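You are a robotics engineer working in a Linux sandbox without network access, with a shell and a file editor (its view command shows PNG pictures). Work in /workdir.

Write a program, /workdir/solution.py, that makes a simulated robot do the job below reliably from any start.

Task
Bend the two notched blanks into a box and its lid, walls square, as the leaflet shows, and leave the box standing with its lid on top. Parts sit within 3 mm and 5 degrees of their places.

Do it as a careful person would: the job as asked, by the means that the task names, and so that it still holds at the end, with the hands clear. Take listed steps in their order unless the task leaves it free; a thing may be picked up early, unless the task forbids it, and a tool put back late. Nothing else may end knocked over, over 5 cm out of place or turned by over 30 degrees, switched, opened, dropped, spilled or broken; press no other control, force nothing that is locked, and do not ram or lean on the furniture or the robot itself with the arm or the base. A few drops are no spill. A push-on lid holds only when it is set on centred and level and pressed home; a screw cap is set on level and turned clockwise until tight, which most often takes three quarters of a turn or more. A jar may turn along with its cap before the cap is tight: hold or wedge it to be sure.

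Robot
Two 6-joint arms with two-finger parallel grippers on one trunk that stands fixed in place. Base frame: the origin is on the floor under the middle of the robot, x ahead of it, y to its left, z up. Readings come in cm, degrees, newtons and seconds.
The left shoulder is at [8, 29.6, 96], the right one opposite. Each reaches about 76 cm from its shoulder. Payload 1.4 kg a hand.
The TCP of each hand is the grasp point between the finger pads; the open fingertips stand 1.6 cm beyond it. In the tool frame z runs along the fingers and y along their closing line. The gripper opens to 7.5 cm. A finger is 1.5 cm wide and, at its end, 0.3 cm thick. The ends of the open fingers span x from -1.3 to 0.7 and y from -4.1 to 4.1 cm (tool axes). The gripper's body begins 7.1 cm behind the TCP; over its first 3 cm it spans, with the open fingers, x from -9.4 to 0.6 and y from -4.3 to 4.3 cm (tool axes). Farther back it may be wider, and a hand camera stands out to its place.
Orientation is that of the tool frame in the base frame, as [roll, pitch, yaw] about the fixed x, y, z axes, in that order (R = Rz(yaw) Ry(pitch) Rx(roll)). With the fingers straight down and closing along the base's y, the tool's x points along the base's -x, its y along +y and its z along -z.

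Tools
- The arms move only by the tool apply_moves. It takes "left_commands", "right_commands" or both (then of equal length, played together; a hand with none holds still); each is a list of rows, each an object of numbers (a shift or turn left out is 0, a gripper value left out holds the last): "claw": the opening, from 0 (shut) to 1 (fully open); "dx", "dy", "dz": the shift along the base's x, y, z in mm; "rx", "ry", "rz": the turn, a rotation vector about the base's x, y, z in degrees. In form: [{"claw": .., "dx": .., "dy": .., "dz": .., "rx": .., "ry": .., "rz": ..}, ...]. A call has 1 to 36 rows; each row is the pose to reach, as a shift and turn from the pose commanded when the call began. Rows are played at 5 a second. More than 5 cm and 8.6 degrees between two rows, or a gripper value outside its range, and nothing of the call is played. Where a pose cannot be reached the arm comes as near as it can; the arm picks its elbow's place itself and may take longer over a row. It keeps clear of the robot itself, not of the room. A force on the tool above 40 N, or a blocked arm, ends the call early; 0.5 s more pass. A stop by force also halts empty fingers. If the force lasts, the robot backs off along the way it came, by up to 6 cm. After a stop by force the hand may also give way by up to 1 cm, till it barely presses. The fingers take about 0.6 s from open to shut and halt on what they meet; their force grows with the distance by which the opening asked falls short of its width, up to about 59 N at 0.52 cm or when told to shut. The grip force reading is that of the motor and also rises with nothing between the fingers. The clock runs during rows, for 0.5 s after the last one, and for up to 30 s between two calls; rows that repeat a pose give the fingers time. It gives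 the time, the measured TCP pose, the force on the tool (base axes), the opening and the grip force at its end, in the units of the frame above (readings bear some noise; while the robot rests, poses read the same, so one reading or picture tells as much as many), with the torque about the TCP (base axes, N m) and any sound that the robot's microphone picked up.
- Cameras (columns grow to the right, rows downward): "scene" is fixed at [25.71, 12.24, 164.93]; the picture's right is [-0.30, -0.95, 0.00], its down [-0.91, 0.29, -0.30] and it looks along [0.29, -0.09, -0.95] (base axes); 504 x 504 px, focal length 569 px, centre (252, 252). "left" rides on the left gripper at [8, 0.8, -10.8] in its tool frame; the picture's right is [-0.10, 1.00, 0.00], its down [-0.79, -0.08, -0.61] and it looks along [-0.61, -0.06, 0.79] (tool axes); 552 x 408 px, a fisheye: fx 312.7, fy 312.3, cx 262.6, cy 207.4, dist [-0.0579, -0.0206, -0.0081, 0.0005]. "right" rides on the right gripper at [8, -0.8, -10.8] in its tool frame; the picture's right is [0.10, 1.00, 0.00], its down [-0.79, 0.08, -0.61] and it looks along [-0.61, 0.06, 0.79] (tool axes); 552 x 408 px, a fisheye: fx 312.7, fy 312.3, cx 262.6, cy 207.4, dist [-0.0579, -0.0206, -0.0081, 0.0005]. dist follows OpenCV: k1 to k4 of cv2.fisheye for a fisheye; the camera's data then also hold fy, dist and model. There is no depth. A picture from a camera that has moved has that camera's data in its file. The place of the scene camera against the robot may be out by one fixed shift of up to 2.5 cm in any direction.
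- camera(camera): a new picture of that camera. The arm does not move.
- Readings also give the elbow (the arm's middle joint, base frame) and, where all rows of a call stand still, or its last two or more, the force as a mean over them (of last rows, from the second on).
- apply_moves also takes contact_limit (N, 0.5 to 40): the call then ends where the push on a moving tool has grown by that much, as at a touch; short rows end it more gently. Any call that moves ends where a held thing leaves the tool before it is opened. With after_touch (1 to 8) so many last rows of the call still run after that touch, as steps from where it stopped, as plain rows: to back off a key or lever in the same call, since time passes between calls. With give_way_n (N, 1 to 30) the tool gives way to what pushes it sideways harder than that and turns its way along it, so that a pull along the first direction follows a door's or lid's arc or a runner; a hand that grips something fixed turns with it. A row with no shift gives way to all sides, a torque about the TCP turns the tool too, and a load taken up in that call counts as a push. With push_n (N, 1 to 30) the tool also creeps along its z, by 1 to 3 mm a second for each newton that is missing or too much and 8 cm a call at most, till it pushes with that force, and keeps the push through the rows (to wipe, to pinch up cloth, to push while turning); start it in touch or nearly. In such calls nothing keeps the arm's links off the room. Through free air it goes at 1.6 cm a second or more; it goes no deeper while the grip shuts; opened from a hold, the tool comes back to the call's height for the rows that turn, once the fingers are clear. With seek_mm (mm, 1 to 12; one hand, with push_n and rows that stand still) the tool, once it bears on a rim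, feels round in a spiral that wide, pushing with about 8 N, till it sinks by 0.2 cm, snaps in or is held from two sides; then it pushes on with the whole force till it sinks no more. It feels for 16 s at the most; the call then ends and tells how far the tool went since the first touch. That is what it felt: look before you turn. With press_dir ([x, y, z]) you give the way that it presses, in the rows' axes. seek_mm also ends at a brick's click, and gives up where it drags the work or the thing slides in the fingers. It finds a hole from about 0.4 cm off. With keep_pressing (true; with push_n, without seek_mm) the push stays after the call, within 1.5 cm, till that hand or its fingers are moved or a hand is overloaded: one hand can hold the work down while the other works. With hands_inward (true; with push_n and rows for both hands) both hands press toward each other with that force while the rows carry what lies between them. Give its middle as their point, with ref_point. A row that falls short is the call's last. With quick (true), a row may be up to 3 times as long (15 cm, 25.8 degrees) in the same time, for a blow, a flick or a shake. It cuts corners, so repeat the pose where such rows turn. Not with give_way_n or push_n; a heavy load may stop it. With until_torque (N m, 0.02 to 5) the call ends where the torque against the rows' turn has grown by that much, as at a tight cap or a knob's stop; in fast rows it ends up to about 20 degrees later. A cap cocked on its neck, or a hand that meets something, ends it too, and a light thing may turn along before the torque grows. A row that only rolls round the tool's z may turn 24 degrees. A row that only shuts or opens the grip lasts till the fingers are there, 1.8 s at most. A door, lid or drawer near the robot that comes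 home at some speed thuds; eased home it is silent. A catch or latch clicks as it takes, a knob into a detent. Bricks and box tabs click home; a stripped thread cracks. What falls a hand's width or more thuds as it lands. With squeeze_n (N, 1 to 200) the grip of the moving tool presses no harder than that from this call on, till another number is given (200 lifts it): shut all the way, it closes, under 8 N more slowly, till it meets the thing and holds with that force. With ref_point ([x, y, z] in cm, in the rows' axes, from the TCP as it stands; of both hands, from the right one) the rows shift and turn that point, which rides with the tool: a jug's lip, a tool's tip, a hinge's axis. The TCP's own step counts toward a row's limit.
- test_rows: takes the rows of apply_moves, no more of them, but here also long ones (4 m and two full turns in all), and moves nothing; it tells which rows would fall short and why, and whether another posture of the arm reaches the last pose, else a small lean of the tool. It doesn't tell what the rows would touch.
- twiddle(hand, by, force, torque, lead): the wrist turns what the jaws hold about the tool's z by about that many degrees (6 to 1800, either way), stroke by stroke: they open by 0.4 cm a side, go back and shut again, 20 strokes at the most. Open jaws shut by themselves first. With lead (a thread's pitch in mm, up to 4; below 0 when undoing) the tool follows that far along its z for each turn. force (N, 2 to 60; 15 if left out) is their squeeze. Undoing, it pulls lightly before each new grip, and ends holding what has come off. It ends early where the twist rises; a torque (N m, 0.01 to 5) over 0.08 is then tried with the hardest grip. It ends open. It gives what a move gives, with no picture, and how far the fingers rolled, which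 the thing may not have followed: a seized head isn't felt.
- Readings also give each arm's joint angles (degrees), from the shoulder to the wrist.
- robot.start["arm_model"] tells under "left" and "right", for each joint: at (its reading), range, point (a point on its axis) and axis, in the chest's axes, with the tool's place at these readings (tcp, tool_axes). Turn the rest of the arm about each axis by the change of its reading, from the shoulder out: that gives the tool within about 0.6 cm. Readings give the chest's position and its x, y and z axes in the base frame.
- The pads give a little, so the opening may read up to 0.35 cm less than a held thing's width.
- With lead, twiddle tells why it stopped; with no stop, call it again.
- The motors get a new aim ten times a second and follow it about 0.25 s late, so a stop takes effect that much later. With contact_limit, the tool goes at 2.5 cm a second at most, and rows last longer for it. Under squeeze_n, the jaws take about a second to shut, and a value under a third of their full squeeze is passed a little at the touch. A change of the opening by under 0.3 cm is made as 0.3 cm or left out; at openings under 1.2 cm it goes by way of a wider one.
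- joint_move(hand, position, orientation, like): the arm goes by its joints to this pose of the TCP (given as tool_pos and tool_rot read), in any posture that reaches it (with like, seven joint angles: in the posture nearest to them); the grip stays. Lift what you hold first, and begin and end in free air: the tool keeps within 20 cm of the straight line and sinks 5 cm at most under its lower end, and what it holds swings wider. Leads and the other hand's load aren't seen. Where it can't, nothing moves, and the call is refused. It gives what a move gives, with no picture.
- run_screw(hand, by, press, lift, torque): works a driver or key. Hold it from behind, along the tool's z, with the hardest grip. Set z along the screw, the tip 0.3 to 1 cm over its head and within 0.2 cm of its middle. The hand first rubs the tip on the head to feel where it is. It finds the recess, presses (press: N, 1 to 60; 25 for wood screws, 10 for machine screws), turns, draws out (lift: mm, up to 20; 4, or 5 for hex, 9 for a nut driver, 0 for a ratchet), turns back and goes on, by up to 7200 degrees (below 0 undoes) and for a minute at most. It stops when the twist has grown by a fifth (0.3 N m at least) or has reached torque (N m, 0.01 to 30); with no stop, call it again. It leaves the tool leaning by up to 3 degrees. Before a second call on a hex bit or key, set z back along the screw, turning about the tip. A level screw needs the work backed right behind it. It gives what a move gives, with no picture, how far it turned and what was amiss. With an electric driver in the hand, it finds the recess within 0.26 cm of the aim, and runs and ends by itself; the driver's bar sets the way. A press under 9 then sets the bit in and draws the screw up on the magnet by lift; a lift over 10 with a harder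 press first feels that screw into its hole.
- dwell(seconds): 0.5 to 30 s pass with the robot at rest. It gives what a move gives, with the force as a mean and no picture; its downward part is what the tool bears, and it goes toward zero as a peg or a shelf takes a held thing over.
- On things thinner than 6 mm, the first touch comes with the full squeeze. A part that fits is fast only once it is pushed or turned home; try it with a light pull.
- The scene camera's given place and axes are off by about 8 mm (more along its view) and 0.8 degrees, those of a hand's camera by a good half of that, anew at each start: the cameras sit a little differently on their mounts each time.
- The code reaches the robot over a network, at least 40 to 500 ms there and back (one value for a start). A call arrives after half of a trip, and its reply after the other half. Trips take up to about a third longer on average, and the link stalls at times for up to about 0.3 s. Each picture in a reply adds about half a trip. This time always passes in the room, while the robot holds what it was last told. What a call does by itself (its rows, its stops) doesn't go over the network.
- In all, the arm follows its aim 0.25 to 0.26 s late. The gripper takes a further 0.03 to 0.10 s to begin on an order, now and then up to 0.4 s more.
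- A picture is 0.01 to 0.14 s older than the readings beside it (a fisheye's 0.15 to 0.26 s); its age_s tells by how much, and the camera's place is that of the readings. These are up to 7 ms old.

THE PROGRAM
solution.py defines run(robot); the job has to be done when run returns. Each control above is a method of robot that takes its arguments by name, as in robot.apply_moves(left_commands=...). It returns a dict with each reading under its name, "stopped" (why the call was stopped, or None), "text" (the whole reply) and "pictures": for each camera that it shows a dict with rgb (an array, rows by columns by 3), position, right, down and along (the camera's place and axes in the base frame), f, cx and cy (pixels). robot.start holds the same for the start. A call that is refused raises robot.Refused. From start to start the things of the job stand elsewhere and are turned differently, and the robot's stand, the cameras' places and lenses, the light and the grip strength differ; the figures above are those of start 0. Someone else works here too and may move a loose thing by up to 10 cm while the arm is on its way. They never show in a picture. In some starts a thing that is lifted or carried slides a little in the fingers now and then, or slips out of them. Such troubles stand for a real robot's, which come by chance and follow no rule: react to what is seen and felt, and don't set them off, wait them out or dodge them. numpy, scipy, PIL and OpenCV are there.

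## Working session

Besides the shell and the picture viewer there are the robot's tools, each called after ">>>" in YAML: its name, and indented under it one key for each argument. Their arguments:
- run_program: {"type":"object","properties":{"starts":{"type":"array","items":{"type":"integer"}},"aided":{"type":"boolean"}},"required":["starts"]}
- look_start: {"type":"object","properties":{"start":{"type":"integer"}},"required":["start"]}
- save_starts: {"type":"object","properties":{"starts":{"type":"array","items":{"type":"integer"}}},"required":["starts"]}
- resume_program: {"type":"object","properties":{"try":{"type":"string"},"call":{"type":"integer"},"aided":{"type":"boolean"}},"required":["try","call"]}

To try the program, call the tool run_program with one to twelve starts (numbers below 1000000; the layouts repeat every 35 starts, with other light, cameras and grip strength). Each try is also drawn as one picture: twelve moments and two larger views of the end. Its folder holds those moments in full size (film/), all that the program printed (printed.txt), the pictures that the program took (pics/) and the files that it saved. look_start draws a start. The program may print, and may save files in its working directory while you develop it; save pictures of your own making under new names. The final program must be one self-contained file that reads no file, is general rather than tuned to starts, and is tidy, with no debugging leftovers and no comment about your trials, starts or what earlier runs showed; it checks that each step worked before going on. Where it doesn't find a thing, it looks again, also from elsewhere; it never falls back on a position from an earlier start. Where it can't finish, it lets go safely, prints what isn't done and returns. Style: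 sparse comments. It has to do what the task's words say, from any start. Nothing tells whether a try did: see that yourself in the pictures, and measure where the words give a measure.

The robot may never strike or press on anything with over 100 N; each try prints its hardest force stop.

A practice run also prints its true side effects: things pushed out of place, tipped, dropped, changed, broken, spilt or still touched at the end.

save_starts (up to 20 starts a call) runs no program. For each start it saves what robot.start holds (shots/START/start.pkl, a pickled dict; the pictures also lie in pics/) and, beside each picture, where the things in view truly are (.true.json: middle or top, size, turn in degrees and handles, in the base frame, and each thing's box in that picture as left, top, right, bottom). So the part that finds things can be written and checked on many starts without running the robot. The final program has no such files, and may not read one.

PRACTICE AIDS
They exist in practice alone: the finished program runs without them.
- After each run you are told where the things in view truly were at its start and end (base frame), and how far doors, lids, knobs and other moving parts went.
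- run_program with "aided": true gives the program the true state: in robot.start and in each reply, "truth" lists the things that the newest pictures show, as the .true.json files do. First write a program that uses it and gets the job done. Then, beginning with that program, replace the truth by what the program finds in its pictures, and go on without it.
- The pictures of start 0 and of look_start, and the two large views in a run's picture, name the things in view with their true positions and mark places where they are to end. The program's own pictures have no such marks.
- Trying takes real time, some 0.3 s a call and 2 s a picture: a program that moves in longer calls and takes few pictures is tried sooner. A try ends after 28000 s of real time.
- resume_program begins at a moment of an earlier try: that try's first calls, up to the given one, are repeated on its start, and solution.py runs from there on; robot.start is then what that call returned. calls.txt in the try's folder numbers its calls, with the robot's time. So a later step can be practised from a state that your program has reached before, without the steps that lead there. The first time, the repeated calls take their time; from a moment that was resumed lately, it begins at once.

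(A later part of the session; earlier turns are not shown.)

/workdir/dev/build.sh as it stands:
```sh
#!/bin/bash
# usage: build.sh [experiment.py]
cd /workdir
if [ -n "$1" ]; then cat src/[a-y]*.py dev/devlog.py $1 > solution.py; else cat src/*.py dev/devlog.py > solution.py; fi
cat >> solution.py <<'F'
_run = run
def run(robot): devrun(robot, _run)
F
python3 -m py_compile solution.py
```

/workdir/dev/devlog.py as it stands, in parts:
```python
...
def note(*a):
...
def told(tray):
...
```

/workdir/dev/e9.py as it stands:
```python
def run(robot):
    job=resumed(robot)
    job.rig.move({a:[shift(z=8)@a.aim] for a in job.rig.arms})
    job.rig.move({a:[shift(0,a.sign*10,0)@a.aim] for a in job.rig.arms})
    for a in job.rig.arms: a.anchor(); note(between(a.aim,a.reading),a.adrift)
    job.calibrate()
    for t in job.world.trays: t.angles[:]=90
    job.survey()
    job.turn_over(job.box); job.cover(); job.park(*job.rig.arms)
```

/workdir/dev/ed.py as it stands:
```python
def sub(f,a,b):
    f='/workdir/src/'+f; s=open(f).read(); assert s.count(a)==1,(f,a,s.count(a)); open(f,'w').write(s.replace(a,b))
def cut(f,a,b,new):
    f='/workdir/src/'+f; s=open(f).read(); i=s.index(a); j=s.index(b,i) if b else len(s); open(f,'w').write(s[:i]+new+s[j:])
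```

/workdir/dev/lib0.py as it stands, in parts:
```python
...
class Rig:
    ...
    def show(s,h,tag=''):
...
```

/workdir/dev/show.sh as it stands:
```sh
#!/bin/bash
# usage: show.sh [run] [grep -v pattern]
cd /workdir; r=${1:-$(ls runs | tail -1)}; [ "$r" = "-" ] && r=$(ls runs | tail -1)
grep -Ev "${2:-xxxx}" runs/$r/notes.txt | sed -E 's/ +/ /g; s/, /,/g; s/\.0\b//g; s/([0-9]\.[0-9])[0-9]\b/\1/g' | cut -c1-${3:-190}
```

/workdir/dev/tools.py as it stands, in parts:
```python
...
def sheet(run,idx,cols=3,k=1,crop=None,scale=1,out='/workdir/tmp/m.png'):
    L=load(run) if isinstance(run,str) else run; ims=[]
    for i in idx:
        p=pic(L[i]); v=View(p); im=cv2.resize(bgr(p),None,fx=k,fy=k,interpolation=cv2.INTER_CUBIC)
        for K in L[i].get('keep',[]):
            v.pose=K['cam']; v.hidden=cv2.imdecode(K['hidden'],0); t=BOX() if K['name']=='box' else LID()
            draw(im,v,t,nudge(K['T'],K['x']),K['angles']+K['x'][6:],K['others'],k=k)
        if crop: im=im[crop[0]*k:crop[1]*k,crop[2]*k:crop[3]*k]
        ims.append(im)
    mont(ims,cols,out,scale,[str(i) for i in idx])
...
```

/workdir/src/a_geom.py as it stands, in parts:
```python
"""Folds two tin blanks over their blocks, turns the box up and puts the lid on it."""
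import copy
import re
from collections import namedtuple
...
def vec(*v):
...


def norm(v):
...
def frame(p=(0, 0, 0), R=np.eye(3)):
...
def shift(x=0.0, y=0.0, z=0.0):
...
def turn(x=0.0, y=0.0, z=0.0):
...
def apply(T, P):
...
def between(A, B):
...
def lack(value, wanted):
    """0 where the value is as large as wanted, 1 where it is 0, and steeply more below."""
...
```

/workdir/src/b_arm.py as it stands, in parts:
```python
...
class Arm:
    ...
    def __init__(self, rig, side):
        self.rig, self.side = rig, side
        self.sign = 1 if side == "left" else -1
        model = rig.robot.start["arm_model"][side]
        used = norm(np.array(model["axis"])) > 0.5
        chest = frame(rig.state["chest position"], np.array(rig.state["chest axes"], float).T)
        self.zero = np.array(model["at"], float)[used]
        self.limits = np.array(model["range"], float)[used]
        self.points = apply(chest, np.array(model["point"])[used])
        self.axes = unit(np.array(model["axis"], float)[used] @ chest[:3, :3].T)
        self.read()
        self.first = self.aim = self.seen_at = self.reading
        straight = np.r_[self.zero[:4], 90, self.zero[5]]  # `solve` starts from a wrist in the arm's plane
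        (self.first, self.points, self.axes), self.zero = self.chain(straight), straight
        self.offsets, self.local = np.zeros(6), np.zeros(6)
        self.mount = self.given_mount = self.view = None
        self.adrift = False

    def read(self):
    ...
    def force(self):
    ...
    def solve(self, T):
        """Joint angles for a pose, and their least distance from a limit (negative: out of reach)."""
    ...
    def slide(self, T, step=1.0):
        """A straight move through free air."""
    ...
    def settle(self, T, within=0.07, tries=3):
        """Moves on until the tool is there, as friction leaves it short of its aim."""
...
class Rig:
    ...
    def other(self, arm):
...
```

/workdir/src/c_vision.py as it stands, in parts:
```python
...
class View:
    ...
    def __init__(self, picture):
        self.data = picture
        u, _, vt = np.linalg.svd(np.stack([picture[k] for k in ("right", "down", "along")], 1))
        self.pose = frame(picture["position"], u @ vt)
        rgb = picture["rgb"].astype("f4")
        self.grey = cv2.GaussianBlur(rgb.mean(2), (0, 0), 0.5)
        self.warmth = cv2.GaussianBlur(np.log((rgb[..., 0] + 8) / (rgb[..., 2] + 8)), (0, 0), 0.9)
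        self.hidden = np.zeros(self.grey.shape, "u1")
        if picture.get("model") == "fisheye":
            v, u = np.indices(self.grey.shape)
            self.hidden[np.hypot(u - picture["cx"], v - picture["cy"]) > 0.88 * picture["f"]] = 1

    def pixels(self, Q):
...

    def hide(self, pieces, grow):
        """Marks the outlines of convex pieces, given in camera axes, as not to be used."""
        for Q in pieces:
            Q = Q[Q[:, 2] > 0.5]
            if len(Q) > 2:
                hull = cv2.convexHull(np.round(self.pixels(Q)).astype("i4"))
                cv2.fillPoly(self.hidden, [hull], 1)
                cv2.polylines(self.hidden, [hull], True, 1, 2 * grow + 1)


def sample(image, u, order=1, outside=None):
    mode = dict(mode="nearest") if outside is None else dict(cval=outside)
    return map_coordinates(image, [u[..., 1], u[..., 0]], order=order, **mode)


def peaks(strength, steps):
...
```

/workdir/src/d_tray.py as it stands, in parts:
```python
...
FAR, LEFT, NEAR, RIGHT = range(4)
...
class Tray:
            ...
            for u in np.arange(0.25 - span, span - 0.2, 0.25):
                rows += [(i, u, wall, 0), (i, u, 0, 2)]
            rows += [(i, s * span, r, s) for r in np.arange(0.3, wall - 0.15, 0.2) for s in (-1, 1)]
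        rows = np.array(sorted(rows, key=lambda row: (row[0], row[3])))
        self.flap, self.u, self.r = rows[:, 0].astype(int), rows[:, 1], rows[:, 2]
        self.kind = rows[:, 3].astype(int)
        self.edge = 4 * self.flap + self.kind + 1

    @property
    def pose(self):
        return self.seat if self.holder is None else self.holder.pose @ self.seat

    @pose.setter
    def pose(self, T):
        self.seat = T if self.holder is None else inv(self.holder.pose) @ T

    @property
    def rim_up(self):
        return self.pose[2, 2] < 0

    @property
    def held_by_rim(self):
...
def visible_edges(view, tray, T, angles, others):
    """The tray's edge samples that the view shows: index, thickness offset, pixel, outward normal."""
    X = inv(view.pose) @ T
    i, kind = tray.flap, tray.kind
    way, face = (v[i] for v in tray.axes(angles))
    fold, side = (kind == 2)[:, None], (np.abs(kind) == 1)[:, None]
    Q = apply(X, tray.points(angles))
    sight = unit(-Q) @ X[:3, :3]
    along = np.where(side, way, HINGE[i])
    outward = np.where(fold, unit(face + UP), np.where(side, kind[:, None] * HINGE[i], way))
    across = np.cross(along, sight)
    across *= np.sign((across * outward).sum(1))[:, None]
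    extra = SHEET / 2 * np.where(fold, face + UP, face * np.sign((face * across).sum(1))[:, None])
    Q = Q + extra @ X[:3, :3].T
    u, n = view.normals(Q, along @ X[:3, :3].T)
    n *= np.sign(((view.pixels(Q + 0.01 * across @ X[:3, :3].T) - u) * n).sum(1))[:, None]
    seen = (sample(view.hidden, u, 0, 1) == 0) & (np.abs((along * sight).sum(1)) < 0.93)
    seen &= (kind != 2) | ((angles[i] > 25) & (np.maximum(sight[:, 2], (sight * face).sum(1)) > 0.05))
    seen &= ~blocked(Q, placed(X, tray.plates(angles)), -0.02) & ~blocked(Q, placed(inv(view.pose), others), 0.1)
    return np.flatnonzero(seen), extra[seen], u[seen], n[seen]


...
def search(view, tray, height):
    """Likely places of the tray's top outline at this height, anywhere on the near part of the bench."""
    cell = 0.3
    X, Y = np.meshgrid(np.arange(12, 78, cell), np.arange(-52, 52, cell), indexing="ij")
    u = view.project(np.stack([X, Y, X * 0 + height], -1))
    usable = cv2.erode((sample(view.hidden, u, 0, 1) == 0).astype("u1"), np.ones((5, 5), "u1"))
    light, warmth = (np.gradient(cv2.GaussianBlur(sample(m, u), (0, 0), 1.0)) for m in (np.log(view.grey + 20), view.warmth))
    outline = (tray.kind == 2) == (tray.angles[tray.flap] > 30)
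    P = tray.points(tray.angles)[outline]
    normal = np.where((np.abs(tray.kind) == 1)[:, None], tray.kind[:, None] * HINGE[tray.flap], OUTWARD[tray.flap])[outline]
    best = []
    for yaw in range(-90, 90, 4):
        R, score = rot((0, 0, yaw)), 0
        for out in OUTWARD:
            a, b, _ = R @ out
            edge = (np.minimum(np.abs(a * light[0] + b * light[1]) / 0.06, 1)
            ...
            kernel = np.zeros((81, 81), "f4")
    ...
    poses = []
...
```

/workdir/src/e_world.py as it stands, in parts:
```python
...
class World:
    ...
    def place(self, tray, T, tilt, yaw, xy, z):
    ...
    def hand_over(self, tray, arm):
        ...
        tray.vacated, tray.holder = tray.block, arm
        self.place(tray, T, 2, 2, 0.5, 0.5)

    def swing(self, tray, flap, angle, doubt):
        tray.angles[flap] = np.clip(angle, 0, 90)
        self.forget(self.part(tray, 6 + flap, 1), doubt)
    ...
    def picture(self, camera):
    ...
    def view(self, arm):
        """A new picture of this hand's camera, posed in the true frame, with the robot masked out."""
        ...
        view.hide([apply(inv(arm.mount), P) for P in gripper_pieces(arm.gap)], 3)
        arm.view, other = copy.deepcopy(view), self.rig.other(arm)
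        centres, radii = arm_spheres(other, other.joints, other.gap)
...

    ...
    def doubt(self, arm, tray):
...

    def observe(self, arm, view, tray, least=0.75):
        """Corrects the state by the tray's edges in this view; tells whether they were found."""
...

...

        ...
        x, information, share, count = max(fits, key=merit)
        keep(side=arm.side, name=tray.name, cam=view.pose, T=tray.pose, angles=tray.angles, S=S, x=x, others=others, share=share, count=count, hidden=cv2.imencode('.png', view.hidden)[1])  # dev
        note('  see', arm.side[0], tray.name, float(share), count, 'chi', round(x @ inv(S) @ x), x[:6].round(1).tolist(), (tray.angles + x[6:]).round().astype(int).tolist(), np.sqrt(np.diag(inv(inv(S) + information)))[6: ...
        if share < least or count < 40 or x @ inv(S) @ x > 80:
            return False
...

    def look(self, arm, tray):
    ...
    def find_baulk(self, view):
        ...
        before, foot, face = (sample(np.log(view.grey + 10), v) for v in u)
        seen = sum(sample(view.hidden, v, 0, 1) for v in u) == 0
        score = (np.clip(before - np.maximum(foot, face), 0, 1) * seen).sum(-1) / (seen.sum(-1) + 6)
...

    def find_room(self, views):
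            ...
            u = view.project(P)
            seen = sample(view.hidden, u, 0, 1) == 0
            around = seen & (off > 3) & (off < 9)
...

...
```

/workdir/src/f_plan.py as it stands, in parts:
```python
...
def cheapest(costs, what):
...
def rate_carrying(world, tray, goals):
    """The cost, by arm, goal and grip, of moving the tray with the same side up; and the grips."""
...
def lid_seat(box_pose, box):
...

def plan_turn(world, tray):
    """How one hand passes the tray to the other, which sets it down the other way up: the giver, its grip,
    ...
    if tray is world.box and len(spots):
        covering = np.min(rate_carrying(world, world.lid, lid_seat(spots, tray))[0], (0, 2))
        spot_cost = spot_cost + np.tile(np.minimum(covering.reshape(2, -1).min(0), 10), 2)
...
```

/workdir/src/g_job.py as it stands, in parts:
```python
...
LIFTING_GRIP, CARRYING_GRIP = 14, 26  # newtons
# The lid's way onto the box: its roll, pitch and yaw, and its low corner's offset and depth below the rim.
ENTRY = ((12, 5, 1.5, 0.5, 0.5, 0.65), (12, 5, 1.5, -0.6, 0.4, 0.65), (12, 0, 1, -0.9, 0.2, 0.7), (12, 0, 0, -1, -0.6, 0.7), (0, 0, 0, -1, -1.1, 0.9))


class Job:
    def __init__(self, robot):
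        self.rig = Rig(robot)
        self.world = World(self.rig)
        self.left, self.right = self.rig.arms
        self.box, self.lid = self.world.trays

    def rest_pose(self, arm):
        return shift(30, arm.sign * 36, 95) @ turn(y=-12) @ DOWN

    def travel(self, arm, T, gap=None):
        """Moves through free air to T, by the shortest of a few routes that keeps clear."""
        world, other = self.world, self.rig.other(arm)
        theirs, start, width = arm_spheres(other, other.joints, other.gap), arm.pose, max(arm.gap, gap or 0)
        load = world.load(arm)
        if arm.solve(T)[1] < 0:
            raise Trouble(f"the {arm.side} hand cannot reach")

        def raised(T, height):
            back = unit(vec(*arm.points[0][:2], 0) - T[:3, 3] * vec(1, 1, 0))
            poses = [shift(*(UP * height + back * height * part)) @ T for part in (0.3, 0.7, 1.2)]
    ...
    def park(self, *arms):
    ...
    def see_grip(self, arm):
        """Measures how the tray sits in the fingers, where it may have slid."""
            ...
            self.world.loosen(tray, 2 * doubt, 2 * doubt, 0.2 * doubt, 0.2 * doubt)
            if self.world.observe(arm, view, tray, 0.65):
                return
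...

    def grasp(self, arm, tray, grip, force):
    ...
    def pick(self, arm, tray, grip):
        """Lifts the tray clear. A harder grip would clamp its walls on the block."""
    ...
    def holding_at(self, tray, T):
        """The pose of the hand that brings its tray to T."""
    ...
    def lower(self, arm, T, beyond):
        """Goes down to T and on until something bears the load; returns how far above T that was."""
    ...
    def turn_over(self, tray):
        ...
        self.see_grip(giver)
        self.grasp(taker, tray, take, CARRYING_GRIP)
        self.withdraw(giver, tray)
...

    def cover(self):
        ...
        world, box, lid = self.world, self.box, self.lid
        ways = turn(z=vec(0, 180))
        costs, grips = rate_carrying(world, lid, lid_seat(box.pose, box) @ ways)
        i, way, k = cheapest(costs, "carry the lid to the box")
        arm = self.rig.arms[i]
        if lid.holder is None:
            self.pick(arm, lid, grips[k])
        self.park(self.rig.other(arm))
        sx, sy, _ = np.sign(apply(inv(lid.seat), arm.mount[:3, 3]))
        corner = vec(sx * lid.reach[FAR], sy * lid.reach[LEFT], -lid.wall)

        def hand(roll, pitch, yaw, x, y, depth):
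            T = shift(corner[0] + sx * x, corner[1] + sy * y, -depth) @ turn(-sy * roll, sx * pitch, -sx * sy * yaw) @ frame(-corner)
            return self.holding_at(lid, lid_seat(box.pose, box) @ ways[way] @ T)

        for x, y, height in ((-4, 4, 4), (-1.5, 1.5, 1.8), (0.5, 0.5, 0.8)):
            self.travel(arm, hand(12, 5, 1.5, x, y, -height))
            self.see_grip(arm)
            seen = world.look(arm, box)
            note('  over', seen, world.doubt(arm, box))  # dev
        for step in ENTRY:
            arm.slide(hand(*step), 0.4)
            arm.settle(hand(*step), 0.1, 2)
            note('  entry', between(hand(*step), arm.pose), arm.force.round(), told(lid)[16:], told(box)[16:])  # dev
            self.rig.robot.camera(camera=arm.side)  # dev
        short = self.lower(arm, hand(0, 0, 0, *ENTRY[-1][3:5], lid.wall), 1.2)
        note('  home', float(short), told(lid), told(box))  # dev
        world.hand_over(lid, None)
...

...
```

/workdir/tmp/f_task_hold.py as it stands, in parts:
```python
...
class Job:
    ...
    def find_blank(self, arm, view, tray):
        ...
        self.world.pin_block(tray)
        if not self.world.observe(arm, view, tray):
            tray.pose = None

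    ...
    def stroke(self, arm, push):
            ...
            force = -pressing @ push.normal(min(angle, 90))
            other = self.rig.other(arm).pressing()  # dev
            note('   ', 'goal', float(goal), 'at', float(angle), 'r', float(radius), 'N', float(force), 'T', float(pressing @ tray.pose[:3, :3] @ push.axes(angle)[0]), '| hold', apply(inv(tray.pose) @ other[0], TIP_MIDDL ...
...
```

View /workdir/tmp/m.png

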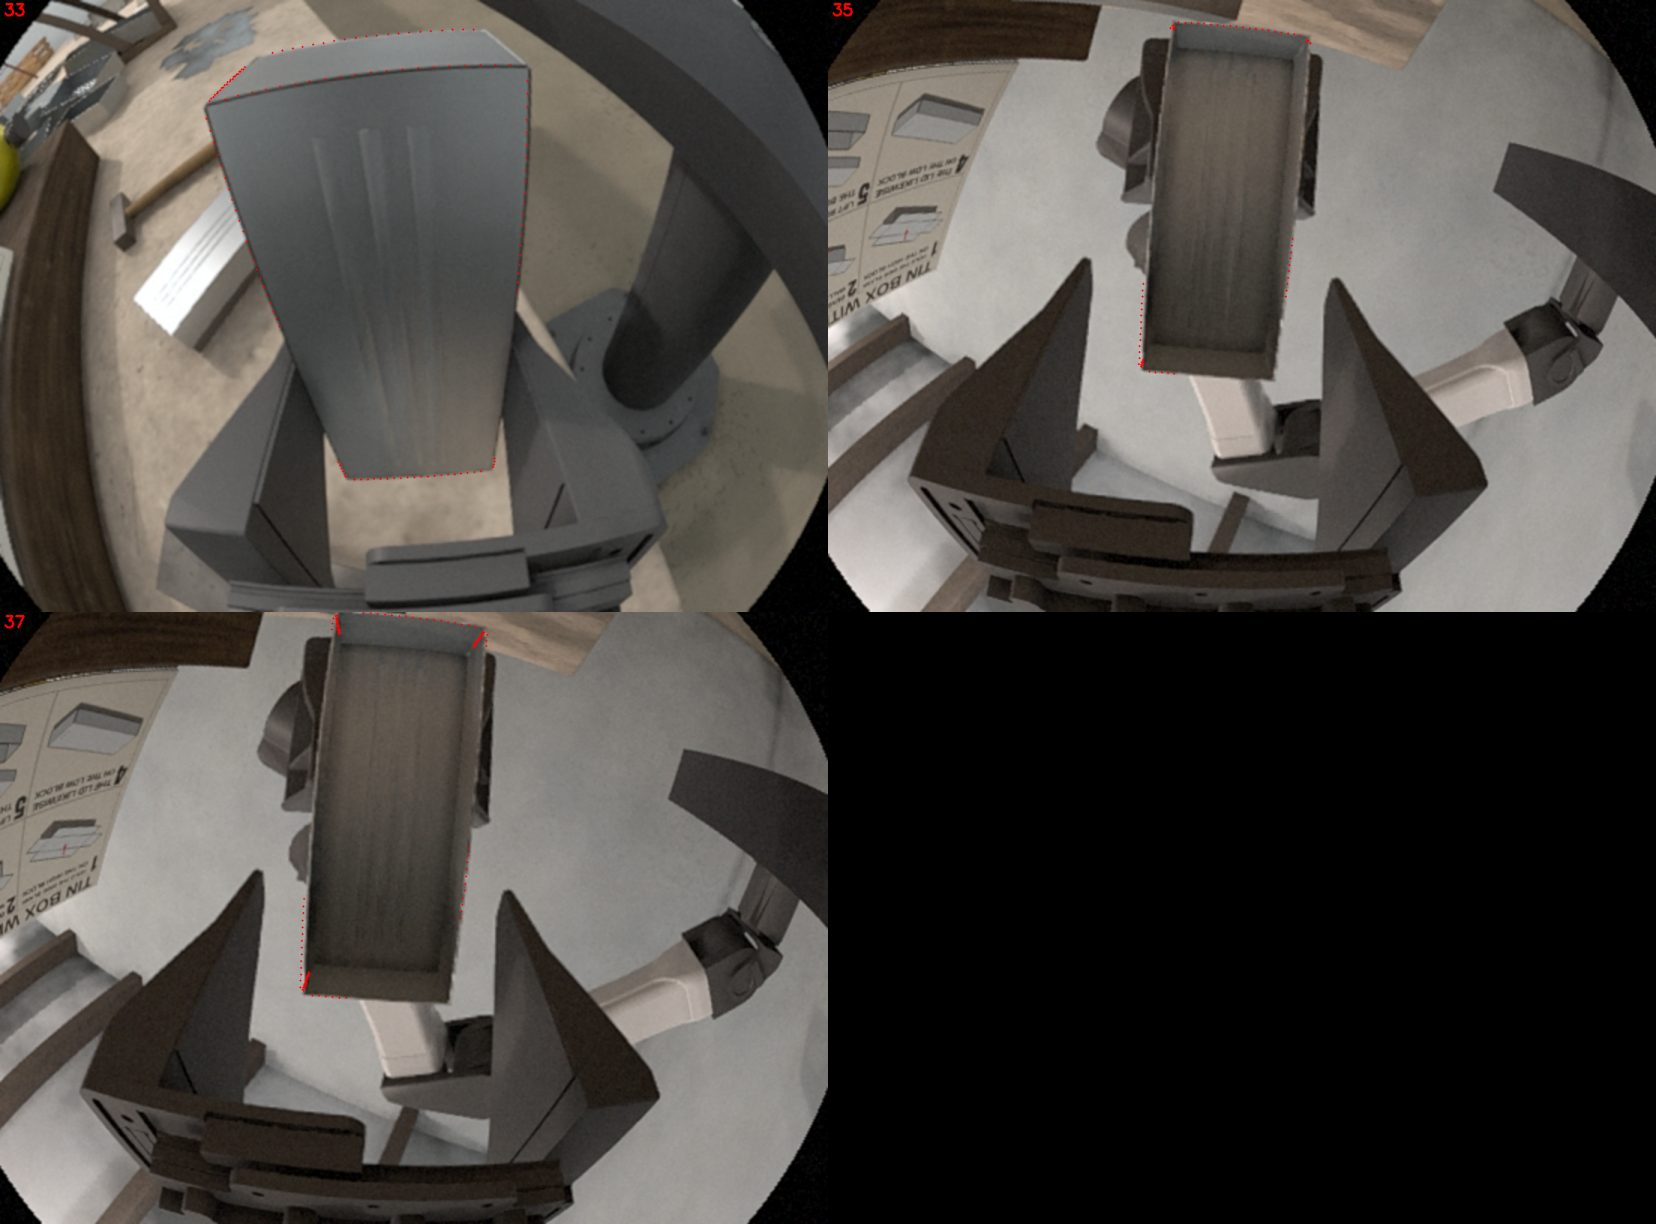

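```bash
cd /workdir; grep -n "hidden" src/*.py | cut -c1-150; python3 - <<'E'
exec(open('/workdir/dev/ed.py').read())
sub('c_vision.py','''        self.hidden = np.zeros(self.grey.shape, "u1")''','''        self.clear_to = np.full(self.grey.shape, 255, "u1")  # how far each pixel sees, in half centimetres''')
sub('c_vision.py','''            self.hidden[np.hypot(u - picture["cx"], v - picture["cy"]) > 0.88 * picture["f"]] = 1''','''            self.clear_to[np.hypot(u - picture["cx"], v - picture["cy"]) > 0.88 * picture["f"]] = 0''')
cut('c_vision.py','    def hide(self','def sample','''    def hide(self, pieces, grow):
        """Marks what lies behind these convex pieces, given in camera axes, as not to be used."""
        for Q in pieces:
            Q = Q[Q[:, 2] > 0.5]
            if len(Q) > 2:
                hull, mask = cv2.convexHull(np.round(self.pixels(Q)).astype("i4")), np.full_like(self.clear_to, 255)
                cv2.fillPoly(mask, [hull], int(2 * norm(Q).min()))
                cv2.polylines(mask, [hull], True, int(2 * norm(Q).min()), 2 * grow + 1)
                self.clear_to = np.minimum(self.clear_to, mask)

    def shows(self, u, distance=120):
        return sample(self.clear_to, u, 0, 0) > 2 * distance + 1


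''')
sub('d_tray.py','seen = (sample(view.hidden, u, 0, 1) == 0) & (np.abs((along * sight).sum(1)) < 0.93)','''seen = view.shows(u, norm(Q)) & (np.abs((along * sight).sum(1)) < 0.93)
    seen &= ~side[:, 0] | (angles.min() < 75) | (np.maximum((sight * face).sum(1), (sight * outward).sum(1)) > 0.05)''')
sub('d_tray.py','cv2.erode((sample(view.hidden, u, 0, 1) == 0).astype("u1")','cv2.erode(view.shows(u).astype("u1")')
sub('e_world.py','seen = sum(sample(view.hidden, v, 0, 1) for v in u) == 0','seen = np.all([view.shows(v) for v in u], 0)')
sub('e_world.py','seen = sample(view.hidden, u, 0, 1) == 0','seen = view.shows(u)')
sub('e_world.py',"cv2.imencode('.png', view.hidden)","cv2.imencode('.png', view.clear_to)")
sub('e_world.py','''        arm.view, other = copy.deepcopy(view), self.rig.other(arm)''','''        other = self.rig.other(arm)''')
sub('b_arm.py','self.mount = self.given_mount = self.view = None','self.mount = self.given_mount = None')
sub('a_geom.py','import copy\n','')
s=open('/workdir/dev/tools.py').read().replace("v.hidden=cv2.imdecode(K['hidden'],0);","h=cv2.imdecode(K['hidden'],0); v.clear_to=h if h.max()>1 else 255-255*h;"); open('/workdir/dev/tools.py','w').write(s)
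E
grep -n "arm.view\|copy\." src/*.py; dev/build.sh dev/e9.py
```

```text
src/c_vision.py:15:        self.hidden = np.zeros(self.grey.shape, "u1")
src/c_vision.py:18:            self.hidden[np.hypot(u - picture["cx"], v - picture["cy"]) > 0.88 * picture["f"]] = 1
src/c_vision.py:46:                cv2.fillPoly(self.hidden, [hull], 1)
src/c_vision.py:47:                cv2.polylines(self.hidden, [hull], True, 1, 2 * grow + 1)
src/d_tray.py:109:    seen = (sample(view.hidden, u, 0, 1) == 0) & (np.abs((along * sight).sum(1)) < 0.93)
src/d_tray.py:203:    usable = cv2.erode((sample(view.hidden, u, 0, 1) == 0).astype("u1"), np.ones((5, 5), "u1"))
src/e_world.py:171:        keep(side=arm.side, name=tray.name, cam=view.pose, T=tray.pose, angles=tray.angles, S=S, x=x, others=others, share=share, c
src/e_world.py:214:        seen = sum(sample(view.hidden, v, 0, 1) for v in u) == 0
src/e_world.py:227:            seen = sample(view.hidden, u, 0, 1) == 0
```

>>> resume_program:
  try: "018_start14"
  call: 304
  aided: true

```text
start 14: the program ran to its end; ended at 599 s after 72 calls; force stops 0; side effects: tin lid is still touched; tin lid long a is still touched; tin lid long b is still touched; picture: runs/024_start14/film.png
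truly, at the start (base frame, cm): wide box blank middle [47.8, 14.6, 80.4], turned -32.0 degrees; narrow lid blank middle [45.9, -8.8, 79.0], turned 33.0 degrees; second end box flap middle [40.4, 19.3, 80.4], turned to 0.0 degrees (shut 0.0, open 90.0); first long box flap middle [45.5, 10.8, 80.4], turned to 0.0 degrees (shut 0.0, open 90.0); square steel offcut middle [41.6, -49.7, 76.2], turned 174.0 degrees; square steel offcut middle [41.3, -52.2, 76.1], turned 104.0 degrees; box forming block middle [47.8, 14.6, 78.2], turned -32.0 degrees; second long box flap middle [50.2, 18.4, 80.4], turned to 0.0 degrees (shut 0.0, open 90.0); square steel offcut middle [41.5, -55.4, 76.3], turned 118.0 degrees; square steel offcut middle [44.7, -51.1, 76.2], turned 148.0 degrees; square steel offcut middle [47.9, -49.0, 76.3], turned 160.0 degrees; square steel offcut middle [40.5, -59.7, 76.1], turned 143.0 degrees; square steel offcut middle [46.5, -53.5, 76.0], turned 111.0 degrees; square steel offcut middle [44.8, -59.1, 76.3], turned 154.0 degrees; square steel offcut middle [49.7, -50.8, 76.2], turned 137.0 degrees; first end box flap middle [55.3, 9.9, 80.4], turned to 0.0 degrees (shut 0.0, open 90.0)
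truly, at the end (base frame, cm): wide box blank middle [39.1, 6.7, 76.0], turned 121.0 degrees; narrow lid blank middle [46.5, -8.6, 83.8], turned 34.0 degrees; first long lid flap middle [48.1, -11.1, 82.8], turned to 89.2 degrees (shut 0.0, open 90.0); second long lid flap middle [44.8, -6.2, 82.7], turned to 89.0 degrees (shut 0.0, open 90.0); lid forming block middle [46.4, -8.6, 77.5], turned 34.0 degrees; second end lid flap middle [40.5, -12.7, 82.6], turned to 89.5 degrees (shut 0.0, open 90.0); first end lid flap middle [52.4, -4.6, 82.8], turned to 92.8 degrees (shut 0.0, open 90.0); second end box flap middle [42.7, 0.7, 77.8], turned to 90.9 degrees (shut 0.0, open 90.0); small tapping hammer middle [48.6, -22.7, 76.9], turned -170.0 degrees; first long box flap middle [36.8, 5.4, 77.8], turned to 92.0 degrees (shut 0.0, open 90.0); second long box flap middle [41.3, 8.1, 77.8], turned to 93.2 degrees (shut 0.0, open 90.0); box forming block middle [47.8, 14.6, 78.2], turned -32.0 degrees; first end box flap middle [35.5, 12.7, 77.8], turned to 90.4 degrees (shut 0.0, open 90.0); timber baulk middle [73.4, -2.8, 80.5], turned 92.0 degrees; tin box leaflet middle [73.8, 5.2, 99.0], turned -88.0 degrees; lid middle [68.6, -34.6, 91.2], turned 96.0 degrees
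truly, parts that move: second end box flap turns from 0 (shut) to 90 (open) degrees: 0 at the start, 0 to 91 on the way, 90.9 at the end; first long box flap turns from 0 (shut) to 90 (open) degrees: 0 at the start, 0 to 92 on the way, 92 at the end; second long box flap turns from 0 (shut) to 90 (open) degrees: 0 at the start, 0 to 93.2 on the way, 93.2 at the end; first end box flap turns from 0 (shut) to 90 (open) degrees: 0 at the start, 0 to 90.5 on the way, 90.4 at the end; first end lid flap turns from 0 (shut) to 90 (open) degrees: 92.8 at the start, 92.8 to 92.8 on the way, 92.8 at the end; second end lid flap turns from 0 (shut) to 90 (open) degrees: 89.5 at the start, 89.5 to 89.5 on the way, 89.5 at the end; second long lid flap turns from 0 (shut) to 90 (open) degrees: 88.9 at the start, 88.9 to 89 on the way, 89 at the end; first long lid flap turns from 0 (shut) to 90 (open) degrees: 89 at the start, 89 to 89.2 on the way, 89.2 at the end
^^^
  File "solution.py", line 1135, in travel
    raise Trouble(f"the {arm.side} hand cannot reach")
<run_path>.Trouble: the right hand cannot reach
```

```bash
cd /workdir; dev/show.sh - 'mount' | tail -n +12 | sed 's/\[90,90,90,90\] \[0.1,0.1,0.1,0.1\]//'
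```

```text
[16] cheapest set the box down 2.5
[16] cheapest turn the box over 7.7
[16] turn left [36.5 5.0 88.1] [40. 6. 76.] 120.0
[19] see l box 0.8 133 chi 6 [-0.2,0.3,0.1,-0.1,0.1,0.5] 
[21] see l box 0.8 132 chi 2 [-0,0,-0,0,-0,0] 
[27] grasp 5.4 15.2 [-0.4 0.1 1.4] [- 89.4 90.9 90.1] [47.8 14.6 80.5] -32 179 [47.8 14.6 78.2]
[29] see l box 0.8 101 chi 0 [0.3,-0.4,-0.9,-0.1,-0.2,-0] 
[29] picked -0.2 [ 0.1 -0.0 -2.0] [- 89.5 90.9 90.2] [47.8 14.6 86.2] -32 179 [47.8 14.6 78.2]
[32] see l box 0.7 103 chi 3 [1.9,1.8,0.5,-0.1,0.1,-0.2] 
[34] see r box 0.7 74 chi 2 [-0.7,-0.6,-0,0.1,0.4,0.1] 
[36] see r box 0.8 91 chi 6 [-0.1,0.2,-0.2,-0.1,0.1,0] 
[40] grasp 5.3 25.0 [-0.2 -0.7 0.2] [90.4 91.9 90.9 91] [35.5 5.7 87.9] -40 83 [47.8 14.6 78.2]
[44] see r box 0.8 66 chi 4 [-2.1,0.6,-0.8,-0,0.8,0.5] 
[47] see r box 1.0 79 chi 1 [-1.5,0.1,-0.3,-0,-0,-0] 
[57] lowered 0.5 [-3.2 -2.2 5.5] [ 0.4 0.3 -0.2 -0.0 0.0 -0.7]
[60] see r box 0.8 95 chi 3 [0.1,0.1,-0.3,-0,0.3,-0.8] 
[60] set down [39.9 6.3 75.7] 119.5 [90.4 93.2 90.9 92] [39.1 6.7 76] 121 0 [47.8 14.6 78.2]
[60] cheapest carry the lid to the box 2.0
[62] see r lid 0.9 146 chi 6 [0.4,-0.7,0.3,0.3,0,0.1] 
[69] grasp 5.9 13.2 [-1.7 -0.3 0.1] [- 88.9 89.5 89] [46.4 -8.7 79.2] 34 179 [46.4 -8.6 77.5]
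[71] see r lid 0.8 135 chi 0 [-1.4,-0.1,-0,-0.1,0.1,0.1] 
[71] picked -0.1 [ 0.3 0.2 -1.6] [92.8 88.9 89.5 89.1] [46.3 -8.7 83.6] 34 179 [46.4 -8.6 77.5]
Traceback (most recent call last):
 File "solution.py",line 1508,in devrun
 try: f(Proxy(robot))
 ~^^^^^^^^^^^^^^
 File "solution.py",line 1532,in run
 job.turn_over(job.box); job.cover(); job.park(*job.rig.arms)
 ~~~~~~~~~^^
 File "solution.py",line 1450,in cover
 self.travel(arm,hand(12,5,1.5,x,y,-height))
 ~~~~~~~~~~~^^^^^^^^^^^^^^^^^^^^^^^^^^^^^^^^^^^^^^
 File "solution.py",line 1135,in travel
 raise Trouble(f"the {arm.side} hand cannot reach")
<run_path>.Trouble: the right hand cannot reach
```

```bash
cd /workdir; python3 - <<'E'
exec(open('/workdir/dev/ed.py').read())
cut('g_job.py',"# The lid's way onto",'\n\nclass Job','')
sub('f_plan.py','''def plan_turn(world, tray):''','''# The lid's way onto the box: its roll, pitch and yaw, and its low corner's offset and depth below the rim.
APPROACH = ((12, 5, 1.5, -4, 4, -3.5), (12, 5, 1.5, -1.5, 1.5, -1.8), (12, 5, 1.5, 0.5, 0.5, -0.8))
ENTRY = ((12, 5, 1.5, 0.5, 0.5, 0.65), (12, 5, 1.5, -0.6, 0.4, 0.65), (12, 0, 1, -0.9, 0.2, 0.7), (12, 0, 0, -1, -0.6, 0.7),
         (0, 0, 0, -1, -1.1, 0.9), (0, 0, 0, -1, -1.1, 2.2))


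def lid_way(lid, grip, side):
    """Those poses, from the lid's seat, with the low corner at the camera's end of the lid."""
    end = np.sign(apply(grip, (8, 0, -10.8))[0])
    corner = vec(end * lid.reach[FAR], side * lid.reach[LEFT], -lid.wall)
    roll, pitch, yaw, x, y, depth = np.array(APPROACH + ENTRY).T
    return shift(corner[0] + end * x, corner[1] + side * y, -depth) @ turn(-side * roll, end * pitch, -end * side * yaw) @ frame(-corner)


def rate_covering(world, box_poses):
    """The cost of putting the lid on, by arm, side of its low corner, pose of the box and grip; and the grips."""
    seats = lid_seat(box_poses, world.box)
    costs, grips = rate_carrying(world, world.lid, seats)
    ways = np.array([[lid_way(world.lid, grip, side)[[0, 2, -2]] @ grip for grip in grips] for side in (-1, 1)])
    hands = seats[:, None, None] @ ways[:, None]
    return np.array([cost + 4 * lack(arm.solve(hands)[1].min(-1) - 2, 15) for arm, cost in zip(world.rig.arms, costs)]), grips


def plan_turn(world, tray):''')
sub('f_plan.py','covering = np.min(rate_carrying(world, world.lid, lid_seat(spots, tray))[0], (0, 2))','covering = rate_covering(world, spots)[0].min((0, 1, 3))')
cut('g_job.py',"        ways = turn(z=vec(0, 180))",'''        note('  home', float(short)''','''        ways = turn(z=vec(0, 180))
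        costs, grips = rate_covering(world, box.pose @ ways)
        i, side, way, k = cheapest(costs, "carry the lid to the box")
        arm, steps = self.rig.arms[i], lid_way(lid, grips[k], 2 * side - 1)
        if lid.holder is None:
            self.pick(arm, lid, grips[k])
        self.park(self.rig.other(arm))

        def hand(step):
            return self.holding_at(lid, lid_seat(box.pose @ ways[way], box) @ step)

        for step in steps[:len(APPROACH)]:
            self.travel(arm, hand(step))
            self.see_grip(arm)
            seen = world.look(arm, box)
            note('  over', seen, world.doubt(arm, box), told(lid)[16:], told(box)[16:])  # dev
        for step in steps[len(APPROACH):-1]:
            arm.slide(hand(step), 0.4)
            arm.settle(hand(step), 0.1, 2)
            note('  entry', between(hand(step), arm.pose), arm.force.round(), told(lid)[16:], told(box)[16:])  # dev
            self.rig.robot.camera(camera=arm.side)  # dev
        short = self.lower(arm, hand(steps[-1]), 1.2)
''')
sub('g_job.py','self.grasp(taker, tray, take, CARRYING_GRIP)','self.grasp(taker, tray, take, LIFTING_GRIP)')
s=open('/workdir/dev/show.sh').read().replace("| sed -E '","| sed -E 's/\\[90, 90, 90, 90\\] \\[0.1, 0.1, 0.1, 0.1\\]//; "); open('/workdir/dev/show.sh','w').write(s)
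E
python3 tmp/t4.py | cut -c1-60 | head -22; dev/build.sh dev/e9.py
```

```text
0 2s 1.3 | 6.8 | right give x0 l40 take x4 l8 meet [47. 21. 
1 2s 1.3 | 6.0 | left give x1 l40 take x-4 l-0 meet [45. 23.
2 3s 0.8 | 5.8 | right give x1 l16 take x-4 l-0 meet [39. -3
3 2s 1.4 | 6.5 | left give x1 l16 take x-3 l24 meet [37. 13.
4 2s 1.0 | 12.3 | left give x1 l16 take x-5 l32 meet [38. 17
5 2s 2.2 | 9.1 | right give x-1 l40 take x2 l8 meet [45.  1.
6 2s 1.0 | 5.5 | right give x-1 l32 take x4 l16 meet [36. 21
7 2s 2.4 | 7.8 | left give x0 l32 take x4 l16 meet [45. -3. 
8 2s 1.6 | 7.7 | right give x-1 l40 take x3 l8 meet [48.  2.
9 2s 0.9 | 6.4 | left give x1 l16 take x-4 l24 meet [38. 11.
10 2s 2.6 | 8.1 | right give x1 l40 take x-5 l8 meet [43.  7
11 2s 1.7 | 5.6 | left give x1 l16 take x-3 l24 meet [42.  7
12 2s 0.6 | 6.0 | right give x1 l32 take x-4 l8 meet [31. -6
13 2s 0.9 | 10.1 | right give x-1 l40 take x5 l8 meet [35. -
14 2s 1.5 | 6.9 | left give x-1 l24 take x4 l-0 meet [38. 21
15 2s 1.4 | 10.5 | left give x1 l0 take x-3 l-24 meet [36. -
16 2s 1.5 | 7.2 | right give x0 l24 take x5 l24 meet [45. 12
17 2s 0.8 | 4.9 | right give x0 l32 take x4 l8 meet [25. 18.
18 2s 0.9 | 7.3 | left give x1 l0 take x-3 l24 meet [47. 19.
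19 2s 0.8 | 4.8 | left give x0 l8 take x-4 l32 meet [37.  9.
20 2s 1.3 | 6.5 | left give x1 l8 take x-4 l16 meet [42. 14.
21 2s 0.2 | 3.4 | left give x1 l8 take x-3 l24 meet [45.  5.
```

>>> resume_program:
  try: "018_start14"
  call: 304
  aided: true

```text
start 14: the program ran to its end; ended at 524 s after 34 calls; force stops 0; side effects: tin body long a is still touched; tin body long b is still touched; picture: runs/025_start14/film.png
truly, at the start (base frame, cm): wide box blank middle [47.8, 14.6, 80.4], turned -32.0 degrees; narrow lid blank middle [45.9, -8.8, 79.0], turned 33.0 degrees; second end box flap middle [40.4, 19.3, 80.4], turned to 0.0 degrees (shut 0.0, open 90.0); first long box flap middle [45.5, 10.8, 80.4], turned to 0.0 degrees (shut 0.0, open 90.0); square steel offcut middle [41.6, -49.7, 76.2], turned 174.0 degrees; square steel offcut middle [41.3, -52.2, 76.1], turned 104.0 degrees; box forming block middle [47.8, 14.6, 78.2], turned -32.0 degrees; second long box flap middle [50.2, 18.4, 80.4], turned to 0.0 degrees (shut 0.0, open 90.0); square steel offcut middle [41.5, -55.4, 76.3], turned 118.0 degrees; square steel offcut middle [44.7, -51.1, 76.2], turned 148.0 degrees; square steel offcut middle [47.9, -49.0, 76.3], turned 160.0 degrees; square steel offcut middle [40.5, -59.7, 76.1], turned 143.0 degrees; square steel offcut middle [46.5, -53.5, 76.0], turned 111.0 degrees; square steel offcut middle [44.8, -59.1, 76.3], turned 154.0 degrees; square steel offcut middle [49.7, -50.8, 76.2], turned 137.0 degrees; first end box flap middle [55.3, 9.9, 80.4], turned to 0.0 degrees (shut 0.0, open 90.0)
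truly, at the end (base frame, cm): wide box blank middle [43.8, 5.7, 86.1], turned 9.0 degrees; narrow lid blank middle [46.4, -8.7, 79.2], turned 34.0 degrees; first long box flap middle [45.9, 3.2, 86.1], turned to 90.9 degrees (shut 0.0, open 90.0); second long box flap middle [40.8, 4.7, 85.9], turned to 90.3 degrees (shut 0.0, open 90.0); second end box flap middle [43.0, 3.9, 93.0], turned to 90.9 degrees (shut 0.0, open 90.0); first end box flap middle [43.7, 4.0, 79.0], turned to 90.4 degrees (shut 0.0, open 90.0); second long lid flap middle [44.8, -6.2, 78.1], turned to 88.9 degrees (shut 0.0, open 90.0); box forming block middle [47.8, 14.6, 78.2], turned -32.0 degrees; first end lid flap middle [52.4, -4.6, 78.3], turned to 92.8 degrees (shut 0.0, open 90.0); first long lid flap middle [48.1, -11.1, 78.1], turned to 89.0 degrees (shut 0.0, open 90.0); small tapping hammer middle [48.6, -22.7, 76.9], turned -170.0 degrees; tin box leaflet middle [73.8, 5.2, 99.0], turned -88.0 degrees; timber baulk middle [73.4, -2.8, 80.5], turned 92.0 degrees; lid middle [68.6, -34.6, 91.2], turned 96.0 degrees
truly, parts that move: second end box flap turns from 0 (shut) to 90 (open) degrees: 0 at the start, 0 to 91 on the way, 90.9 at the end; first long box flap turns from 0 (shut) to 90 (open) degrees: 0 at the start, 0 to 90.9 on the way, 90.9 at the end; second long box flap turns from 0 (shut) to 90 (open) degrees: 0 at the start, 0 to 90.3 on the way, 90.3 at the end; first end box flap turns from 0 (shut) to 90 (open) degrees: 0 at the start, 0 to 90.5 on the way, 90.4 at the end; first end lid flap turns from 0 (shut) to 90 (open) degrees: 92.8 at the start, 92.8 to 92.8 on the way, 92.8 at the end; second end lid flap turns from 0 (shut) to 90 (open) degrees: 89.5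 at the start, 89.5 to 89.5 on the way, 89.5 at the end; second long lid flap turns from 0 (shut) to 90 (open) degrees: 88.9 at the start, 88.9 to 88.9 on the way, 88.9 at the end; first long lid flap turns from 0 (shut) to 90 (open) degrees: 89 at the start, 89 to 89 on the way, 89 at the end
^^^^^^^^^^^^^
  File "solution.py", line 1244, in hover
    raise Trouble(f"lost sight of the {tray.name}")
<run_path>.Trouble: lost sight of the box
```

```bash
cd /workdir; dev/show.sh - 'mount' | tail -n +18 
```

```text
[28] see l box 0.8 129 chi 0 [-0.2,-0.2,-0.4,0,-0.1,-0] 
[28] picked -0.2 [ 0.2 0.0 -1.7] [- 89.5 90.9 90.3] [47.9 14.6 86.3] -32 179 [47.8 14.6 78.2]
[32] see l box 0.9 140 chi 1 [0.1,-0.1,0.4,0.1,-0.1,-0.1] 
[34] see r box 0.7 63 chi 7 [-0.5,-0.1,-0.1,0.5,0.6,-0.2] 
Traceback (most recent call last):
 File "solution.py",line 1526,in devrun
 try: f(Proxy(robot))
 ~^^^^^^^^^^^^^^
 File "solution.py",line 1550,in run
 job.turn_over(job.box); job.cover(); job.park(*job.rig.arms)
 ~~~~~~~~~~~~~^^^^^^^^^
 File "solution.py",line 1446,in turn_over
 self.grasp(taker,tray,take,LIFTING_GRIP)
 ~~~~~~~~~~^^^^^^^^^^^^^^^^^^^^^^^^^^^^^^^^^
 File "solution.py",line 1387,in grasp
 self.straddle(arm,tray,grip)
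 ~~~~~~~~~~~~~^^^^^^^^^^^^^^^^^
 File "solution.py",line 1338,in straddle
 self.hover(tray,lambda: {arm: frame(away * tray.grip_depth) @ tray.pose @ grip},7.5,away)
 ~~~~~~~~~~^^^^^^^^^^^^^^^^^^^^^^^^^^^^^^^^^^^^^^^^^^^^^^^^^^^^^^^^^^^^^^^^^^^^^^^^^^^^^^^^^^
 File "solution.py",line 1244,in hover
 raise Trouble(f"lost sight of the {tray.name}")
<run_path>.Trouble: lost sight of the box
```

```bash
cd /workdir; python3 - <<'E'
exec(open('/workdir/dev/tools.py').read())
sheet('025*',[34],1,k=2,out='/workdir/tmp/a.png')
sheet('024*',[34,36,44,47],2,k=1,out='/workdir/tmp/b.png')
a=cv2.imread('/workdir/tmp/a.png'); b=cv2.imread('/workdir/tmp/b.png')
cv2.imwrite('/workdir/tmp/m.png',cv2.resize(np.hstack([a,b]),None,fx=.8,fy=.8,interpolation=cv2.INTER_AREA))
E
```

```text
(no output)
```

View /workdir/tmp/m.png

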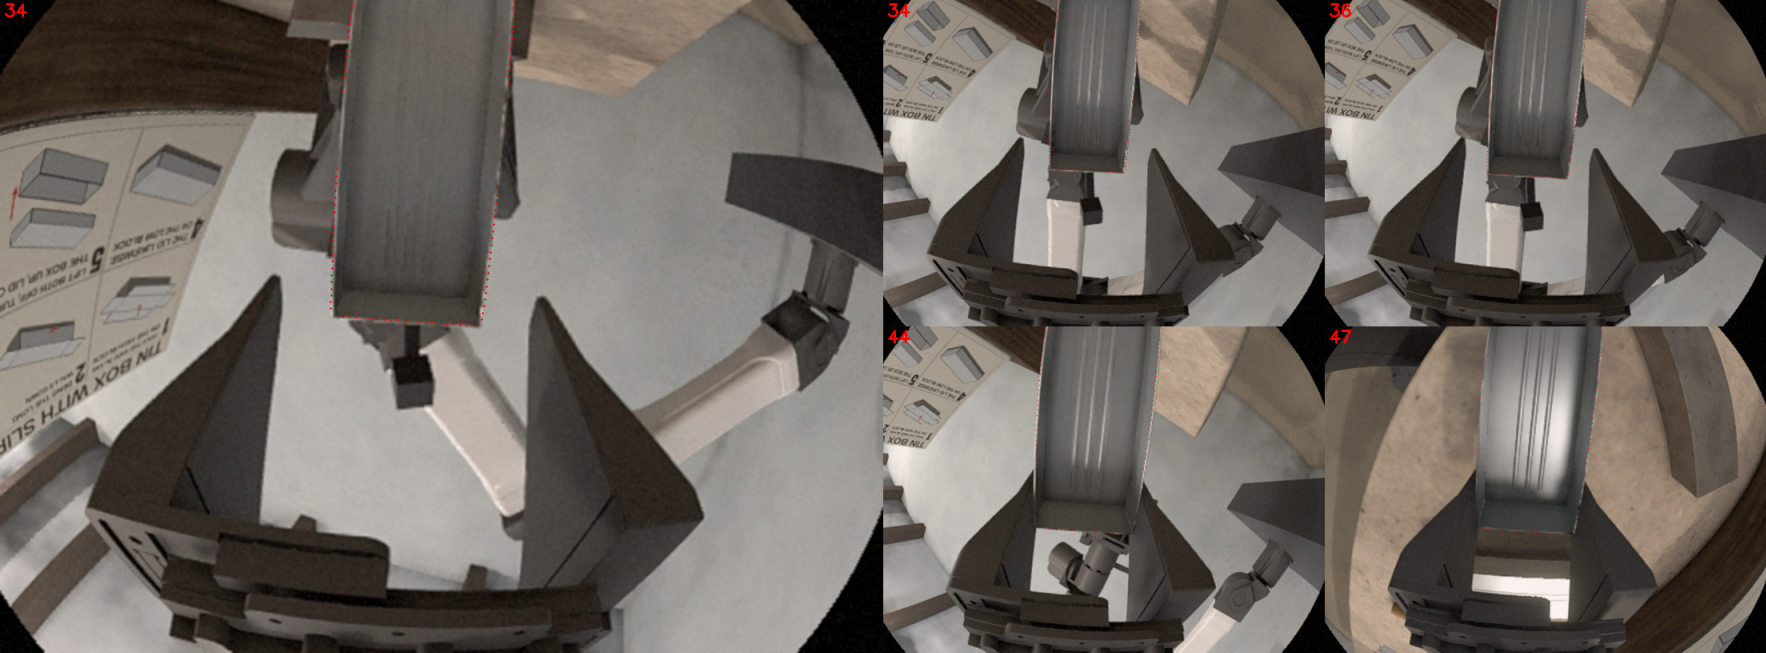

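```bash
cd /workdir; python3 - <<'E'
exec(open('/workdir/dev/ed.py').read())
sub('e_world.py','def observe(self, arm, view, tray, least=0.75):','def observe(self, arm, view, tray):')
sub('e_world.py','if share < least or','if share < (0.6 if tray.folded else 0.72) or')
sub('g_job.py','self.world.observe(arm, view, tray, 0.65)','self.world.observe(arm, view, tray)')
sub('d_tray.py','''    @property
    def rim_up(self):''','''    @property
    def folded(self):
        return self.angles.min() > 84

    @property
    def rim_up(self):''')
sub('d_tray.py','(angles.min() < 75) |','(not tray.folded) |')
sub('e_world.py','''        self.place(tray, T, 2, 2, 0.5, 0.5)
''','''        self.place(tray, T, 2, 2, 0.5, 0.5)
        for flap in (LEFT, RIGHT):
            self.swing(tray, flap, 90, 1)
''')
s=open('/workdir/dev/e9.py').read().replace("    for t in job.world.trays: t.angles[:]=90\n","    for t in job.world.trays:\n        for f in range(4): job.world.swing(t,f,90,1)\n"); open('/workdir/dev/e9.py','w').write(s)
E
dev/build.sh dev/e9.py
```

```text
(no output)
```

>>> resume_program:
  try: "018_start14"
  call: 304
  aided: true

```text
start 14: the program ran to its end; ended at 639 s after 99 calls; force stops 0; side effects: none; picture: runs/026_start14/film.png
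truly, at the start (base frame, cm): wide box blank middle [47.8, 14.6, 80.4], turned -32.0 degrees; narrow lid blank middle [45.9, -8.8, 79.0], turned 33.0 degrees; second end box flap middle [40.4, 19.3, 80.4], turned to 0.0 degrees (shut 0.0, open 90.0); first long box flap middle [45.5, 10.8, 80.4], turned to 0.0 degrees (shut 0.0, open 90.0); square steel offcut middle [41.6, -49.7, 76.2], turned 174.0 degrees; square steel offcut middle [41.3, -52.2, 76.1], turned 104.0 degrees; box forming block middle [47.8, 14.6, 78.2], turned -32.0 degrees; second long box flap middle [50.2, 18.4, 80.4], turned to 0.0 degrees (shut 0.0, open 90.0); square steel offcut middle [41.5, -55.4, 76.3], turned 118.0 degrees; square steel offcut middle [44.7, -51.1, 76.2], turned 148.0 degrees; square steel offcut middle [47.9, -49.0, 76.3], turned 160.0 degrees; square steel offcut middle [40.5, -59.7, 76.1], turned 143.0 degrees; square steel offcut middle [46.5, -53.5, 76.0], turned 111.0 degrees; square steel offcut middle [44.8, -59.1, 76.3], turned 154.0 degrees; square steel offcut middle [49.7, -50.8, 76.2], turned 137.0 degrees; first end box flap middle [55.3, 9.9, 80.4], turned to 0.0 degrees (shut 0.0, open 90.0)
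truly, at the end (base frame, cm): wide box blank middle [39.5, 7.9, 76.0], turned 121.0 degrees; narrow lid blank middle [39.6, 8.0, 79.7], turned 121.0 degrees; square steel offcut middle [41.6, -49.7, 76.2], turned 174.0 degrees; square steel offcut middle [41.3, -52.2, 76.1], turned 104.0 degrees; square steel offcut middle [44.7, -51.1, 76.2], turned 148.0 degrees; square steel offcut middle [47.9, -49.0, 76.3], turned 160.0 degrees; square steel offcut middle [41.5, -55.4, 76.3], turned 118.0 degrees; square steel offcut middle [46.5, -53.5, 76.0], turned 111.0 degrees; square steel offcut middle [49.7, -50.8, 76.2], turned 137.0 degrees; square steel offcut middle [40.5, -59.7, 76.1], turned 143.0 degrees; box forming block middle [47.8, 14.6, 78.2], turned -32.0 degrees; first long lid flap middle [42.1, 9.5, 78.6], turned to 89.9 degrees (shut 0.0, open 90.0); square steel offcut middle [47.7, -56.7, 76.3], turned 178.0 degrees; square steel offcut middle [44.8, -59.1, 76.3], turned 154.0 degrees; second long box flap middle [41.7, 9.3, 77.8], turned to 92.1 degrees (shut 0.0, open 90.0); second long lid flap middle [37.1, 6.5, 78.6], turned to 89.6 degrees (shut 0.0, open 90.0)
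truly, parts that move: second end box flap turns from 0 (shut) to 90 (open) degrees: 0 at the start, 0 to 91 on the way, 90.9 at the end; first long box flap turns from 0 (shut) to 90 (open) degrees: 0 at the start, 0 to 91.5 on the way, 91.5 at the end; second long box flap turns from 0 (shut) to 90 (open) degrees: 0 at the start, 0 to 92.1 on the way, 92.1 at the end; first end box flap turns from 0 (shut) to 90 (open) degrees: 0 at the start, 0 to 90.5 on the way, 90.4 at the end; first end lid flap turns from 0 (shut) to 90 (open) degrees: 92.8 at the start, 92.8 to 92.8 on the way, 92.8 at the end; second end lid flap turns from 0 (shut) to 90 (open) degrees: 89.5 at the start, 89.5 to 89.5 on the way, 89.5 at the end; second long lid flap turns from 0 (shut) to 90 (open) degrees: 88.9 at the start, 88.9 to 89.6 on the way, 89.6 at the end; first long lid flap turns from 0 (shut) to 90 (open) degrees: 89 at the start, 89 to 89.9 on the way, 89.9 at the end
```

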